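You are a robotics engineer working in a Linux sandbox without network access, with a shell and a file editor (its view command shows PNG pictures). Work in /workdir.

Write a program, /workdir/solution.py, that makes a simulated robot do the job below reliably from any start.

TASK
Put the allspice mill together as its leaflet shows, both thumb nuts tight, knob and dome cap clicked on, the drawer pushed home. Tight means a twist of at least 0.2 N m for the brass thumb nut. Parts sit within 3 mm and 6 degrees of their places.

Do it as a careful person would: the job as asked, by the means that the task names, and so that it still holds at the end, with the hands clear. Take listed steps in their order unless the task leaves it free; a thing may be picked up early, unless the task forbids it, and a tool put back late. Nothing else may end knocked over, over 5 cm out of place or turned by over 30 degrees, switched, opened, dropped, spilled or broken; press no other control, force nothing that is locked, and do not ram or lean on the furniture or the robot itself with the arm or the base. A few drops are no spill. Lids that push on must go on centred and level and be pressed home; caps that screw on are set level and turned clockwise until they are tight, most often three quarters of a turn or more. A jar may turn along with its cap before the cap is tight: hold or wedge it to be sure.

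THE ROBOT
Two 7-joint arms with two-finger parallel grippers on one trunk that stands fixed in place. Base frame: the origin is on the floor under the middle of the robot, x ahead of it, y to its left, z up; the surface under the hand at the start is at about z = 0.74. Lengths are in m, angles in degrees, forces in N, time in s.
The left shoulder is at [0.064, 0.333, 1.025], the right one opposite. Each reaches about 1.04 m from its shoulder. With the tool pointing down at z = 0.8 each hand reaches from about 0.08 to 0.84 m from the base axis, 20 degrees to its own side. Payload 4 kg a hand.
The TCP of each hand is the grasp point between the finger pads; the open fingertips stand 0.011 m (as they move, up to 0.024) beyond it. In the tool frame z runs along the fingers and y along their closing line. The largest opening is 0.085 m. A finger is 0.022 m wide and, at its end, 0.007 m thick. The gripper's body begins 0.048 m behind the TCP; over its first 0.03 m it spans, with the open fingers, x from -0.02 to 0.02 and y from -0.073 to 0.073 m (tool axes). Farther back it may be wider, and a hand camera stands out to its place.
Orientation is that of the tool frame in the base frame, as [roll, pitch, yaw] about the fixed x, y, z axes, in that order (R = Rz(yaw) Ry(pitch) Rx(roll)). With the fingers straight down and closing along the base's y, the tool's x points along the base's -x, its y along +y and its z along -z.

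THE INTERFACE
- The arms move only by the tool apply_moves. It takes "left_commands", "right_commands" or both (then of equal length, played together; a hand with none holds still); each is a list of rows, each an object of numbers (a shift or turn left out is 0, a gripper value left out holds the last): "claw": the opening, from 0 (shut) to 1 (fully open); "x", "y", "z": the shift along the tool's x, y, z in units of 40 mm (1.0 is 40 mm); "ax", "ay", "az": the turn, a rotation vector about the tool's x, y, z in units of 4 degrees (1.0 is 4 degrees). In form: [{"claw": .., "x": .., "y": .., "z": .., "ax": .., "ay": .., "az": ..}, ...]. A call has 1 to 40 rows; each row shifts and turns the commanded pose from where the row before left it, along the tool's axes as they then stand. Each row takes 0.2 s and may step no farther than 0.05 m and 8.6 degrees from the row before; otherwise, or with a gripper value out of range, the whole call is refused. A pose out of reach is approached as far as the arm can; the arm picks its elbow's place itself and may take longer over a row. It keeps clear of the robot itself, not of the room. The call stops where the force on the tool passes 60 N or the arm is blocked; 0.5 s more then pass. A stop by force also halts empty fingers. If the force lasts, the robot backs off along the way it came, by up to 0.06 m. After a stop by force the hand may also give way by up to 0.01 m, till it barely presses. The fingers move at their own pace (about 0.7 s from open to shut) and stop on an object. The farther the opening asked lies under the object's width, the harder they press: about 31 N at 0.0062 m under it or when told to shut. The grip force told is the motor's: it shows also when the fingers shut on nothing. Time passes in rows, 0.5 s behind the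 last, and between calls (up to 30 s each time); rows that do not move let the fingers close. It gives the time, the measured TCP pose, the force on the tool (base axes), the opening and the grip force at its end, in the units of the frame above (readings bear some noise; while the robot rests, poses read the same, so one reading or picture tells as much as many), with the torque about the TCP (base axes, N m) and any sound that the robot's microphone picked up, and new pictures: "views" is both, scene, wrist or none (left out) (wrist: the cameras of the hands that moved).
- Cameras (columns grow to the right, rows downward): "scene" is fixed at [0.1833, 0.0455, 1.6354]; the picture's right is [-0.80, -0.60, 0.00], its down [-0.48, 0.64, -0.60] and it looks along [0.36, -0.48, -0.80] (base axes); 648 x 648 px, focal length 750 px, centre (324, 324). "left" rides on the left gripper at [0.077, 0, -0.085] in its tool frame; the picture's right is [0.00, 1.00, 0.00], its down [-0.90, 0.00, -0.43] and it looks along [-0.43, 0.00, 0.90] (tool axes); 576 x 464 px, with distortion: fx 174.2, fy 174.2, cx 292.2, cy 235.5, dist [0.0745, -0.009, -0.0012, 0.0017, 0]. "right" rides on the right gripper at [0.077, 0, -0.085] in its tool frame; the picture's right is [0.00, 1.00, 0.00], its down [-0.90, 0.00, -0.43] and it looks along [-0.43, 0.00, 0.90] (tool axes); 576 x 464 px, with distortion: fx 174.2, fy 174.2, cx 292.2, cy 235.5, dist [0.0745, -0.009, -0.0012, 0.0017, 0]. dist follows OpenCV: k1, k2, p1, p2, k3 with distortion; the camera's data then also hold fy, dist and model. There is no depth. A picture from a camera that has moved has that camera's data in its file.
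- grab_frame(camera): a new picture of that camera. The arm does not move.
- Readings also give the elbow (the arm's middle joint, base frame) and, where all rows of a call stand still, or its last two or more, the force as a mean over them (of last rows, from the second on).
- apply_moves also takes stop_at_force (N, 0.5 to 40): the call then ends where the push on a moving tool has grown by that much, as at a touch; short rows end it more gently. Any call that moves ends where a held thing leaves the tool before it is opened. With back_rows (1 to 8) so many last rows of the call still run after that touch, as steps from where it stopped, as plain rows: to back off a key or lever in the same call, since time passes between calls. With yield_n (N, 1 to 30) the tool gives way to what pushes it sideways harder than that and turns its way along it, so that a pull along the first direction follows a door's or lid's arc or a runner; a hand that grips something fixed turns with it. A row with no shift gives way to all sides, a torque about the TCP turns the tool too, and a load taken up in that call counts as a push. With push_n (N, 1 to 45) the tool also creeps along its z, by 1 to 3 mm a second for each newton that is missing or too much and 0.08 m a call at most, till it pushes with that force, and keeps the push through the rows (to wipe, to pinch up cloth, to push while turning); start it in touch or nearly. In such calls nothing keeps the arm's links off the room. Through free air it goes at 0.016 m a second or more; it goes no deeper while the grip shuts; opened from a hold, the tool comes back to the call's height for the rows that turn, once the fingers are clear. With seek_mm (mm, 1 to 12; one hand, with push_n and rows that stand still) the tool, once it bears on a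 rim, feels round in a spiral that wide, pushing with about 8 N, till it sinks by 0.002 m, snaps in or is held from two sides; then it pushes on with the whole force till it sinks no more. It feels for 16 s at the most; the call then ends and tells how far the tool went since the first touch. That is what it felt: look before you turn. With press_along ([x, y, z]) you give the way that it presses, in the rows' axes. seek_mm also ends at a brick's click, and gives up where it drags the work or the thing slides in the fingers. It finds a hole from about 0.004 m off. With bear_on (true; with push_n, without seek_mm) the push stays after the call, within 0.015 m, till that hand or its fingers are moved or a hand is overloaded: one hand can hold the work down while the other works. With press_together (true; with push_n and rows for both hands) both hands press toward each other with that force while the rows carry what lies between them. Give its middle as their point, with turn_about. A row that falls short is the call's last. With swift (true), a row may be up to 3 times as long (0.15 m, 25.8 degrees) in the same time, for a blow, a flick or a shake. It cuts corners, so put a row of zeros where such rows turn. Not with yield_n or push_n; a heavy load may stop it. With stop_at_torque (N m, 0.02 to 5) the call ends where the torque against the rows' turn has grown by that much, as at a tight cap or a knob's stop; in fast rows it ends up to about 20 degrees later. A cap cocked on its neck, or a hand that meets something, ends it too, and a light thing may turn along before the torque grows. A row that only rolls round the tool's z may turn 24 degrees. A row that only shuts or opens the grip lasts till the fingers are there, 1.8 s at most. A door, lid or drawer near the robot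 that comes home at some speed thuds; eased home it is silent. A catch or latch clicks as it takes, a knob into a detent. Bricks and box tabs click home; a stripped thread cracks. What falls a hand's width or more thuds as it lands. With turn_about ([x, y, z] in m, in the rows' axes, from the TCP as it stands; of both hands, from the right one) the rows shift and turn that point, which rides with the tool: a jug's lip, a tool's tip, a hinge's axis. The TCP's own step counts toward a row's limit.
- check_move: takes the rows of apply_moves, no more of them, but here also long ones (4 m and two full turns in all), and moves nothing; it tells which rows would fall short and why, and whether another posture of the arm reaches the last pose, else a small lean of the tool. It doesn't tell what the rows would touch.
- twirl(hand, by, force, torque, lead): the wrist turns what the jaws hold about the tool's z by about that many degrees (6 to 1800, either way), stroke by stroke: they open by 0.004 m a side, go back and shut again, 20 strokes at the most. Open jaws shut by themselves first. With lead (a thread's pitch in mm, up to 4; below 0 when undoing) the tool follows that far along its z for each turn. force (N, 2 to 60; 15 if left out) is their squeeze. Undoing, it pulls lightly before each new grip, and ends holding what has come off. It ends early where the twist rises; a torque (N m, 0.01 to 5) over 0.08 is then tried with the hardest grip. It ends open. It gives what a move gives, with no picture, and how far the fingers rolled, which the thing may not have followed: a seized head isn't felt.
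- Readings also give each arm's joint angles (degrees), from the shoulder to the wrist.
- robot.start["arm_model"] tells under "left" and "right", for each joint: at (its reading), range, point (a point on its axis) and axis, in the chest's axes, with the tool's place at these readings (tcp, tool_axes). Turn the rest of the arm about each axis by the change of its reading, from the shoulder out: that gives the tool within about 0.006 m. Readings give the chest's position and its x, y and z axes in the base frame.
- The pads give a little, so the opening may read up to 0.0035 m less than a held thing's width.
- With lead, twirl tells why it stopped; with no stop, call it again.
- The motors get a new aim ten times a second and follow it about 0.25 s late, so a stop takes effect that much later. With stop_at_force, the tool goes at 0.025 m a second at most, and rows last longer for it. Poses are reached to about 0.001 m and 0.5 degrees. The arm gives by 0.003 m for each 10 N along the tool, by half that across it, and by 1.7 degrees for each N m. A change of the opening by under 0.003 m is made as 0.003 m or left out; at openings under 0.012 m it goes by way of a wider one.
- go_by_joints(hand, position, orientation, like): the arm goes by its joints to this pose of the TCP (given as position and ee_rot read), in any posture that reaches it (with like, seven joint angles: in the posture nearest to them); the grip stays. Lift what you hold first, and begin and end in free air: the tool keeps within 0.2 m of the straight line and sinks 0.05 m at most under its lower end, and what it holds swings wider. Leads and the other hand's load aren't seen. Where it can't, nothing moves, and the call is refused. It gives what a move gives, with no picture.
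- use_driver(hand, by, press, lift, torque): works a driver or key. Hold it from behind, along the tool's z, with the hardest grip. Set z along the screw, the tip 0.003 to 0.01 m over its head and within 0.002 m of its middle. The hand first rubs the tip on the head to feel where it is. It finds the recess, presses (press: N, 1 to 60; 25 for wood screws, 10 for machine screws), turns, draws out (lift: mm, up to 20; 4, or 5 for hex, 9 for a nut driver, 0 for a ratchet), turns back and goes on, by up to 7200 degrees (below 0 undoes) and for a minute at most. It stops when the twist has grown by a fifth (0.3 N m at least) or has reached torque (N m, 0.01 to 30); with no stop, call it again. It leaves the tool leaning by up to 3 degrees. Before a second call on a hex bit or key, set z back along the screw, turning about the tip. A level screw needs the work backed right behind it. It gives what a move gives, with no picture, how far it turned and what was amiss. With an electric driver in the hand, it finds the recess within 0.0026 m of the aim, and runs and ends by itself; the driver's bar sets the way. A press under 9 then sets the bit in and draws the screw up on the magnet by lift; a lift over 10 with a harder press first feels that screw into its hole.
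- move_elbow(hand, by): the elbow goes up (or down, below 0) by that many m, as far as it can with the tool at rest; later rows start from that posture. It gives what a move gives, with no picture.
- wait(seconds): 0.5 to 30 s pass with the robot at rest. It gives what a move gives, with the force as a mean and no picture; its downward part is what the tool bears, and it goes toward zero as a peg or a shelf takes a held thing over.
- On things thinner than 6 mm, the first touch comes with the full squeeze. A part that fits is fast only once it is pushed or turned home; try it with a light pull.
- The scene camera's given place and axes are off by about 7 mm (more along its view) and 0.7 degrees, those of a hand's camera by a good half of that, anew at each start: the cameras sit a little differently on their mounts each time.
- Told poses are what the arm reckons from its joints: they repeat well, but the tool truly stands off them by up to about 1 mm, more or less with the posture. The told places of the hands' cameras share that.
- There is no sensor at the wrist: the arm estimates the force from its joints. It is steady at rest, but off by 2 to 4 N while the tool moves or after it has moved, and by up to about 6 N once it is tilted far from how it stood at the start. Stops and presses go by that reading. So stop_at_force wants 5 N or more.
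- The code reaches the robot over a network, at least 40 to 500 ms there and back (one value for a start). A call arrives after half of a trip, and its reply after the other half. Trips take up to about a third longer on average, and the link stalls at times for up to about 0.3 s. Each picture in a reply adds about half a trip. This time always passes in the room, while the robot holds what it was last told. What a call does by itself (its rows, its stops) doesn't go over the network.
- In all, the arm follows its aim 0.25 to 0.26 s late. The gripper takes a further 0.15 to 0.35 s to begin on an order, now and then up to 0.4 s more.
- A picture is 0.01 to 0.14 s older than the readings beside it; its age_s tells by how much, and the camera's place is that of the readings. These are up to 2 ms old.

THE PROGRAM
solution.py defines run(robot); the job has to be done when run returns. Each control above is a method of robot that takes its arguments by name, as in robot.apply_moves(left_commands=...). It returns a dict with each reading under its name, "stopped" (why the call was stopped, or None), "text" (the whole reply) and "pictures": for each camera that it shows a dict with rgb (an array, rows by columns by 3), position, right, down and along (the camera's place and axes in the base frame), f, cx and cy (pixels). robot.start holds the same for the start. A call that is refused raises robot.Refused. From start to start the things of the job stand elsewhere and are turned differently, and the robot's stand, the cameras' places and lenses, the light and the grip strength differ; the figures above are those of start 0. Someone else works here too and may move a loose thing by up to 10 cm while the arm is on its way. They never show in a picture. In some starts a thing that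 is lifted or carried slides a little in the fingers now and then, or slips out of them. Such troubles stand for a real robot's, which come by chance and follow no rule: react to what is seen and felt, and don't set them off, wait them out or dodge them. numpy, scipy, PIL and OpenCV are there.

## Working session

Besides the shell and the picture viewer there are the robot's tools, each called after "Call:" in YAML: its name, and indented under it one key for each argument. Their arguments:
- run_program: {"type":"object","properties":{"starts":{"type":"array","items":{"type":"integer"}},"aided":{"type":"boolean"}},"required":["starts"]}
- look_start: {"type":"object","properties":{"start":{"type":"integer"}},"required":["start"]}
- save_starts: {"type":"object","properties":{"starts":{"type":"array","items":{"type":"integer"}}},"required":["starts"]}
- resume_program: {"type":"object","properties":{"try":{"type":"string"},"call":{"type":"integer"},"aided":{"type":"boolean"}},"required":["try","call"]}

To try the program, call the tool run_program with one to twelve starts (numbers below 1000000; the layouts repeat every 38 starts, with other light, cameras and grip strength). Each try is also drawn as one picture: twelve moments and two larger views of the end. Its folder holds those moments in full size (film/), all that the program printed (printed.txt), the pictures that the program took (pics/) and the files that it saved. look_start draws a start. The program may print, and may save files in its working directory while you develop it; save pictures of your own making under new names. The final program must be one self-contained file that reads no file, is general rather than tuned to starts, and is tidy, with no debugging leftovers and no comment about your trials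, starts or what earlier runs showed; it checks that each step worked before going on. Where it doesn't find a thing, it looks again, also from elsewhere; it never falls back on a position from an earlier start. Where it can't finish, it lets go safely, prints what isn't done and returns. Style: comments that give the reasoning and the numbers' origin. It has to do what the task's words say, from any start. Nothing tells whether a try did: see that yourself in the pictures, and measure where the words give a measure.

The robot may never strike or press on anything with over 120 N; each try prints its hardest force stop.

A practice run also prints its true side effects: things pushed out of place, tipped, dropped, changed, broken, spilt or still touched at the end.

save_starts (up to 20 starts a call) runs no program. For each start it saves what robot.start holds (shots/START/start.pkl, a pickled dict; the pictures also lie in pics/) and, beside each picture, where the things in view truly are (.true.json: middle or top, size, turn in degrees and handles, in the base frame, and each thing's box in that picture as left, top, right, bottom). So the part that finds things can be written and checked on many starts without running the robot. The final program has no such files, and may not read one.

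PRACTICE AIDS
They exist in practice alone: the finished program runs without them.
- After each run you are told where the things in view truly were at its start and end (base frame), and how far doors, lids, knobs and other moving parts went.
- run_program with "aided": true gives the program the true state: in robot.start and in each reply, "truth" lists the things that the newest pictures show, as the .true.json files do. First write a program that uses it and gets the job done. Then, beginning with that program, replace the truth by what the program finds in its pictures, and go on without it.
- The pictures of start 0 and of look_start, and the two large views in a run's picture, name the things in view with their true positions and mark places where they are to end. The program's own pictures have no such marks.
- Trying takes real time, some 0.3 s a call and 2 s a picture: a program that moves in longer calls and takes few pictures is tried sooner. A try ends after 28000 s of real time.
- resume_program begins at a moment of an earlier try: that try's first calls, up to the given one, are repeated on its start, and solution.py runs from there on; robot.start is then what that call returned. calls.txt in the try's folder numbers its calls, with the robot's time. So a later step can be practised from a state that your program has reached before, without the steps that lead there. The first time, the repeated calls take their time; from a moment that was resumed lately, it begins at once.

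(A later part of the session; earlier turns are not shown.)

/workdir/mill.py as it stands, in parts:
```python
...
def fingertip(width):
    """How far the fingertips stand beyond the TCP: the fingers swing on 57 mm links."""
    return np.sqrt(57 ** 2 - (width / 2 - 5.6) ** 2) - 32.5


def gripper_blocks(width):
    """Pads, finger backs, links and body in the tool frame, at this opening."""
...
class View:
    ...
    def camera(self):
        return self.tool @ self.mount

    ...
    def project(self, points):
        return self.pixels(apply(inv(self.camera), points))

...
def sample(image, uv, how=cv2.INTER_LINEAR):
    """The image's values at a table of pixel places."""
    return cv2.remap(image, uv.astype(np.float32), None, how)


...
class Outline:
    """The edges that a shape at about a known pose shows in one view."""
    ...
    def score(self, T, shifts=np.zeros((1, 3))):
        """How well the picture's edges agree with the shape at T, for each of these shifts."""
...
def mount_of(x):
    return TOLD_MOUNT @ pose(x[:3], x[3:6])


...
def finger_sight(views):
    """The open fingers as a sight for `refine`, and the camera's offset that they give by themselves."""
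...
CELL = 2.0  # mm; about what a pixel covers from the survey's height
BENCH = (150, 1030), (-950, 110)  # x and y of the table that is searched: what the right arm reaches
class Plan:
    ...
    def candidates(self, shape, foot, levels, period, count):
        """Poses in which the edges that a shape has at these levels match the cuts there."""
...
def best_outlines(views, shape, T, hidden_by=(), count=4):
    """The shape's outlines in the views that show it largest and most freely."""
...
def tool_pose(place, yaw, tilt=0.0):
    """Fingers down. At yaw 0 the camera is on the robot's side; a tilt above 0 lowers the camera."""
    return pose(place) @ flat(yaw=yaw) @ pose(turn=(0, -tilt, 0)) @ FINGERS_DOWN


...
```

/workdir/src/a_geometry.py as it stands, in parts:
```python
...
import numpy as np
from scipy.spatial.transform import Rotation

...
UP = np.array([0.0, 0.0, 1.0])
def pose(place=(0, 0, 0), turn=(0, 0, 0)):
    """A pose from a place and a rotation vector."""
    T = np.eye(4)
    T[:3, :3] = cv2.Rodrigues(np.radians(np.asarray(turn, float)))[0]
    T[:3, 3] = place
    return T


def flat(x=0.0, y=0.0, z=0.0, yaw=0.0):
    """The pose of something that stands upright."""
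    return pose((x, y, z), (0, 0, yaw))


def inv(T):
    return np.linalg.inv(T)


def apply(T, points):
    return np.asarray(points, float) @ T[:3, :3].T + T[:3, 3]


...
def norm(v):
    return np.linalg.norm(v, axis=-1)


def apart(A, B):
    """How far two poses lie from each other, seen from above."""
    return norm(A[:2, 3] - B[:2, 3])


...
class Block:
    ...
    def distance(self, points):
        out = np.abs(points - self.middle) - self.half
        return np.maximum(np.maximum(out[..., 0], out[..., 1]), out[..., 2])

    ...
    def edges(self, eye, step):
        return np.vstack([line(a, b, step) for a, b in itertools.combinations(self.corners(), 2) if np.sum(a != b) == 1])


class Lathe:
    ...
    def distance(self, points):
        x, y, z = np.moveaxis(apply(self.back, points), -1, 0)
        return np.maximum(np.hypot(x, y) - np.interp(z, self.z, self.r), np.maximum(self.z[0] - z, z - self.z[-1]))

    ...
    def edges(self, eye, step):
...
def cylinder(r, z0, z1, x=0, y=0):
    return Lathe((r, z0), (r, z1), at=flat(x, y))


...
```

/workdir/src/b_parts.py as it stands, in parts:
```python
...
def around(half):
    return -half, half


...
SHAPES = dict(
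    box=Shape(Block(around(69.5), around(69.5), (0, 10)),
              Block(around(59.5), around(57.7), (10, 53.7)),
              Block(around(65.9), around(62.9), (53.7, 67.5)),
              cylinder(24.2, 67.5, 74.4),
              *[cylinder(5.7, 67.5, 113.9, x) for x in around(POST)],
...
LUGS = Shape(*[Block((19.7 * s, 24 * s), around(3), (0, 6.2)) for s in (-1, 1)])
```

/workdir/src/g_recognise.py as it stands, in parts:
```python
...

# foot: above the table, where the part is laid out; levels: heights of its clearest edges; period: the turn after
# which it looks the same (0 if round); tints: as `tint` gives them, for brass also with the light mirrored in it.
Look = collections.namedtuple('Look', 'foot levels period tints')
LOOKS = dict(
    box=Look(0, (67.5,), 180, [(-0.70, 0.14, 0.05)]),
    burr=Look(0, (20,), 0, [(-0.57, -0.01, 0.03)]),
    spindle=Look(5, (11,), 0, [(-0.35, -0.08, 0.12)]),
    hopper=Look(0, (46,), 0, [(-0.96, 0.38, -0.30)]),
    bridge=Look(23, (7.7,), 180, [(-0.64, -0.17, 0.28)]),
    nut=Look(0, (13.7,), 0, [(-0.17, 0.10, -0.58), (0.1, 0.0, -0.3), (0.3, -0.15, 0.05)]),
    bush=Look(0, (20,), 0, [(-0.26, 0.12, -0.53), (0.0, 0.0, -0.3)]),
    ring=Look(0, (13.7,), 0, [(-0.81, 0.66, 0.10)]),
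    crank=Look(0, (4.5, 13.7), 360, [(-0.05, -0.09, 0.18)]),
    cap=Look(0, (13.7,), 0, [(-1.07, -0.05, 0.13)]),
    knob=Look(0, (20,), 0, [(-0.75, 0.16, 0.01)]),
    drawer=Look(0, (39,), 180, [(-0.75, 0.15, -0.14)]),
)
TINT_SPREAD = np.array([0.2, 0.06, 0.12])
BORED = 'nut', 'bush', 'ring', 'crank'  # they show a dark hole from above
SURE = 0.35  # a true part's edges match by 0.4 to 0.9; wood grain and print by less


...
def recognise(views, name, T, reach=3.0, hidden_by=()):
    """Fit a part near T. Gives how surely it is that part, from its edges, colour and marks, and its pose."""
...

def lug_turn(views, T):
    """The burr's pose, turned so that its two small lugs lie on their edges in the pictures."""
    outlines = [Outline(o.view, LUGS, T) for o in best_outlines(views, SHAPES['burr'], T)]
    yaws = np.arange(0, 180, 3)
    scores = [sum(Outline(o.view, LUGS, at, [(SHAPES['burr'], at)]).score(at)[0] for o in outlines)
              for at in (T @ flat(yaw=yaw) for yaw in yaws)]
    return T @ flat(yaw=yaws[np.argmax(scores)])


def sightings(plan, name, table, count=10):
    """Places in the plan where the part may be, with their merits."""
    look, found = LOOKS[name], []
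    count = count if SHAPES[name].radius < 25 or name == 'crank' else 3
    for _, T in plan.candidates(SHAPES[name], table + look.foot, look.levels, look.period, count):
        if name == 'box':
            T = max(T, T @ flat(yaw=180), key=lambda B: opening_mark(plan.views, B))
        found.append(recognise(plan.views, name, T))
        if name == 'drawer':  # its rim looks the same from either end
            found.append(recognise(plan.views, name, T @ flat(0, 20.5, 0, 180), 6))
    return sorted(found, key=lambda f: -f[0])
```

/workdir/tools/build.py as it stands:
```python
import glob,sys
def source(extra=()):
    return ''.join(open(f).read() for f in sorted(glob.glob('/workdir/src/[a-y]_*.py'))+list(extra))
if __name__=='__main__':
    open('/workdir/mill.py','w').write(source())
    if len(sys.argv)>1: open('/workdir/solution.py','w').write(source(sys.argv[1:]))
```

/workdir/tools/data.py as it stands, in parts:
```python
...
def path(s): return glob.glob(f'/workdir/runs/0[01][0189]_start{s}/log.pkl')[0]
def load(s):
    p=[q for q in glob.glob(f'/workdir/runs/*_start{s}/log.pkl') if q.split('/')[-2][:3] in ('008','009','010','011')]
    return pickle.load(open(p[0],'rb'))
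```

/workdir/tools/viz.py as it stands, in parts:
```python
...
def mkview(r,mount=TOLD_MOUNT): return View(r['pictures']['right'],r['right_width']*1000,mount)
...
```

```bash
cd /workdir && python3 - <<'E'
import re
s=open('src/g_recognise.py').read()
old=s[s.index('# foot: above the table'):s.index('TINT_SPREAD')]
new='''# foot: above the table, where the part is laid out; levels: heights of its clearest edges; period: the turn after
# which it looks the same (0 if round); least: the merit under which a match is taken for something else (lower for
# parts with thin or faint edges); tints: as `tint` gives them, for brass also with the light mirrored in it.
Look = collections.namedtuple('Look', 'foot levels period least tints')
LOOKS = dict(
    box=Look(0, (67.5,), 180, 0.42, [(-0.70, 0.14, 0.05)]),
    burr=Look(0, (20,), 0, 0.38, [(-0.57, -0.01, 0.03)]),
    spindle=Look(5, (11,), 0, 0.24, [(-0.31, -0.01, 0.07)]),
    hopper=Look(0, (46,), 0, 0.42, [(-0.96, 0.38, -0.30)]),
    bridge=Look(23, (7.7,), 180, 0.55, [(-0.64, -0.17, 0.28)]),
    nut=Look(0, (13.7,), 0, 0.53, [(-0.17, 0.10, -0.58), (0.1, 0.0, -0.3), (0.3, -0.15, 0.05)]),
    bush=Look(0, (20,), 0, 0.43, [(-0.26, 0.12, -0.53), (0.0, 0.0, -0.3)]),
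    ring=Look(0, (13.7,), 0, 0.45, [(-0.81, 0.66, 0.10)]),
    crank=Look(0, (4.5, 13.7), 360, 0.34, [(-0.05, -0.09, 0.18)]),
    cap=Look(0, (13.7,), 0, 0.52, [(-1.07, -0.05, 0.13)]),
    knob=Look(0, (20,), 0, 0.55, [(-0.75, 0.16, 0.01)]),
    drawer=Look(0, (39,), 180, 0.40, [(-0.75, 0.15, -0.14)]),
)
'''
s=s.replace(old,new)
s=s.replace("SURE = 0.35  # a true part's edges match by 0.4 to 0.9; wood grain and print by less\n","")
s=s[:s.index('def lug_turn')]+'''def lug_turn(views, T):
    """The burr's pose, turned so that its two small lugs lie on their edges in the pictures."""
    burr = SHAPES['burr']
    views = [o.view for o in best_outlines(views, burr, T)]

    def match(at):
        outlines = [Outline(view, LUGS, at, [(burr, at)]) for view in views]
        return sum(o.score(at)[0] * len(o.points) / o.scale for o in outlines if len(o.points))

    return max((T @ flat(yaw=yaw) for yaw in range(0, 180, 3)), key=match)


def sightings(plan, name, table):
    """Places in the plan where the part may be, with their merits, the likeliest first."""
    look, found = LOOKS[name], []
    count = 3 if name in ('box', 'hopper', 'bridge', 'drawer') else 10  # little else looks like the large parts
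    for _, T in plan.candidates(SHAPES[name], table + look.foot, look.levels, look.period, count):
        found.append(recognise(plan.views, name, T))
        if name == 'drawer':  # its rim looks the same from either end
            found.append(recognise(plan.views, name, T @ flat(0, 20.5, 0, 180), 6))
    return sorted((f for f in found if f[0] >= look.least), key=lambda f: -f[0])


def stereo_points(a, b, table):
    """Points above the table, from two views that were taken side by side at the same height.

    Laid on the table's plane, the two pictures differ only by a shift along the line between the cameras,
    and the shift grows with a point's height."""
    eye, other = a.camera[:3, 3], b.camera[:3, 3]
    frame = flat(eye[0], eye[1], table, np.degrees(np.arctan2(*(other - eye)[1::-1])))
    xs, ys = np.meshgrid(np.arange(-560, 480, CELL), np.arange(-480, 480, CELL))
    ground = apply(frame, np.dstack([xs, ys, 0 * xs]))
    pictures, free = [], []
    for view in (a, b):
        uv = view.project(ground)
        pictures.append(np.uint8(np.log(sample(view.rgb, uv) + 25.0) * 100 - 320))
        free.append(sample(view.free, uv, cv2.INTER_NEAREST) * (apply(inv(view.camera), ground)[..., 2] > 100))
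    # 92 cells of shift are a height of about 220 mm.
    matcher = cv2.StereoSGBM_create(-4, 96, 5, P1=300, P2=2400, disp12MaxDiff=1, preFilterCap=31,
                                    uniquenessRatio=15, speckleWindowSize=60, speckleRange=2)
    shift = matcher.compute(*pictures) / 16
    sharp = np.abs(cv2.Scharr(pictures[0], cv2.CV_32F, 1, 0, scale=1 / 32)).max(axis=2) > 4  # more than wood grain
    j, i = np.nonzero((shift > 1) & sharp & (free[0] > 0))
    both = free[1][j, (i - shift[j, i]).astype(int)] > 0
    ground, shift = ground[j[both], i[both]], shift[j[both], i[both]] * CELL
    return ground + (shift / (shift + norm(other - eye)))[:, None] * (eye - ground)


def relief(views, table):
    """The tops of everything that stands on the table, one point for each 5 mm square."""
    clouds = [stereo_points(a, b, table) for a, b in zip(views, views[1:]) if 60 < apart(a.camera, b.camera) < 130]
    low, high = np.array([*BENCH, (table + 8, table + 240)]).T + [(-100, -50, 0), (50, 150, 0)]
    votes = np.zeros(np.int32((high - low) / 5) + 1, np.uint8)
    for points in clouds:
        votes[tuple(np.int32((points[((points > low) & (points < high)).all(axis=1)] - low) / 5).T)] += 1
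    # A mismatch is seen in one pair only: keep the patches in which several pairs agree.
    patches, _ = ndimage.label(votes, np.ones((3, 3, 3)))
    real = np.bincount(patches[votes > 1], minlength=patches.max() + 1) >= 3
    tops = (real[patches] * (np.arange(votes.shape[2]) + 1)).max(axis=2)
    i, j = np.nonzero(tops)
    return low + 5 * np.c_[i + 0.5, j + 0.5, tops[i, j] - 0.5]
'''
open('src/g_recognise.py','w').write(s)
E
sed -i 's/^from scipy.spatial.transform import Rotation/from scipy import ndimage\nfrom scipy.spatial.transform import Rotation/' src/a_geometry.py
cat > src/h_grips.py <<'E'


# ---------------------------------------------------------------------------
# Choosing how to hold a part
# ---------------------------------------------------------------------------

# width: between the pads; tip: the fingertips' height above the part's foot; floor: the least height of their
# corners, to clear what the part is set into; closing: the tool's yaw on the part (None: any); y: where along it.
Grip = collections.namedtuple('Grip', 'width tip floor closing y', defaults=(1.5, None, 0))
GRIPS = dict(
    box=Grip(48, 69, 69),  # by its collar
    burr=Grip(40, 9, 8.5, 0),  # between the lugs, above the collar
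    spindle=Grip(8, 70),
    hopper=Grip(56.5, 37.5),  # so high that the palm stays clear of the spindle's top
    bridge=Grip(24, 1.5, 1.5, 0),
    nut=Grip(26, 3),
    bush=Grip(19, 9.5, 9.5),
    ring=Grip(34, 2),
    crank=Grip(20, 2, 1.5, 0),  # by its hub
    cap=Grip(17.5, 4),
    knob=Grip(25, 9),
    drawer=Grip(57.5, 14, 1.5, 90, -30.3),  # by the ends of its front
)
GAP = 8  # between each open finger and the part
HOVER = 55  # above a grip: the open fingers then clear the tallest loose part, and the camera sees it from near


class Part:
    def __init__(self, name, T):
        self.name, self.shape, self.T = name, SHAPES[name], T
        self.home = T  # where it can be put back
        self.rims = np.vstack([s.edges(1e4 * UP, 4.0)[:, :3] for s in self.shape.solids] + [self.shape.points])

    @property
    def points(self):
        return apply(self.T, self.rims)


def grip_pose(name, yaw, tilt):
    """The tool's pose in the frame of a part that it holds."""
    grip = GRIPS[name]
    # A tilted finger touches the part near its lower corner, which must stay above the floor.
    touch = (5 * np.sign(tilt), 0, fingertip(grip.width))
    height = max(grip.tip, grip.floor + 6 * abs(np.sin(np.radians(tilt))))
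    return tool_pose((0, grip.y, height), yaw, tilt) @ pose(np.negative(touch))


def crowding(T, width, points, lifts=(0, 20, 45, 80)):
    """A cost for how near the hand comes to these points when it is lowered to T; under 1 is comfortable."""
    points = points[norm(points[:, :2] - T[:2, 3] + 60 * T[:2, 2]) < 150]
    if not len(points):
        return 0.0
    local = apply(inv(T), np.vstack([points - lift * UP for lift in lifts]))
    solids = [*gripper_blocks(width), Block((40, 100), around(25), (-110, -70)), cylinder(45, -330, -70)]  # camera, wrist
    gaps = np.array([solid.distance(local).min() for solid in solids])
    return float(np.sum(np.clip(1 - gaps / 12, 0, None) ** 2 / 4 + np.clip(-gaps, 0, None)))
E
python3 tools/build.py && python3 - <<'E'
import sys; sys.path.insert(0,'tools')
from viz import *
import time
L=pickle.load(open('runs/013_start8/log.pkl','rb'))
V=[mkview(r) for t,r in L if t=='survey']
sight,x=finger_sight(V)
for v in V: v.mount=mount_of(x)
t=time.process_time(); P=relief(V,740); print(time.process_time()-t,P.shape)
H=np.zeros((200,240)); ij=((P[:,:2]-(50,-1000))/5).astype(int); ok=(ij<(200,240)).all(1); H[tuple(ij[ok].T)]=P[ok,2]-740
im=cv2.applyColorMap(np.uint8(np.clip(np.sqrt(H/220),0,1)*255),cv2.COLORMAP_TURBO); im[H<8]=0
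cv2.imwrite('tmp/m.png',cv2.resize(im[::-1,::-1],None,fx=3,fy=3,interpolation=cv2.INTER_NEAREST))
print({n:len(Part(n,flat()).rims) for n in SHAPES})
E
```

```text
1.5615693190000002 (4721, 3)
{'box': 1140, 'burr': 148, 'spindle': 179, 'hopper': 112, 'bridge': 164, 'nut': 112, 'bush': 94, 'ring': 76, 'crank': 222, 'cap': 84, 'knob': 132, 'drawer': 366}
```

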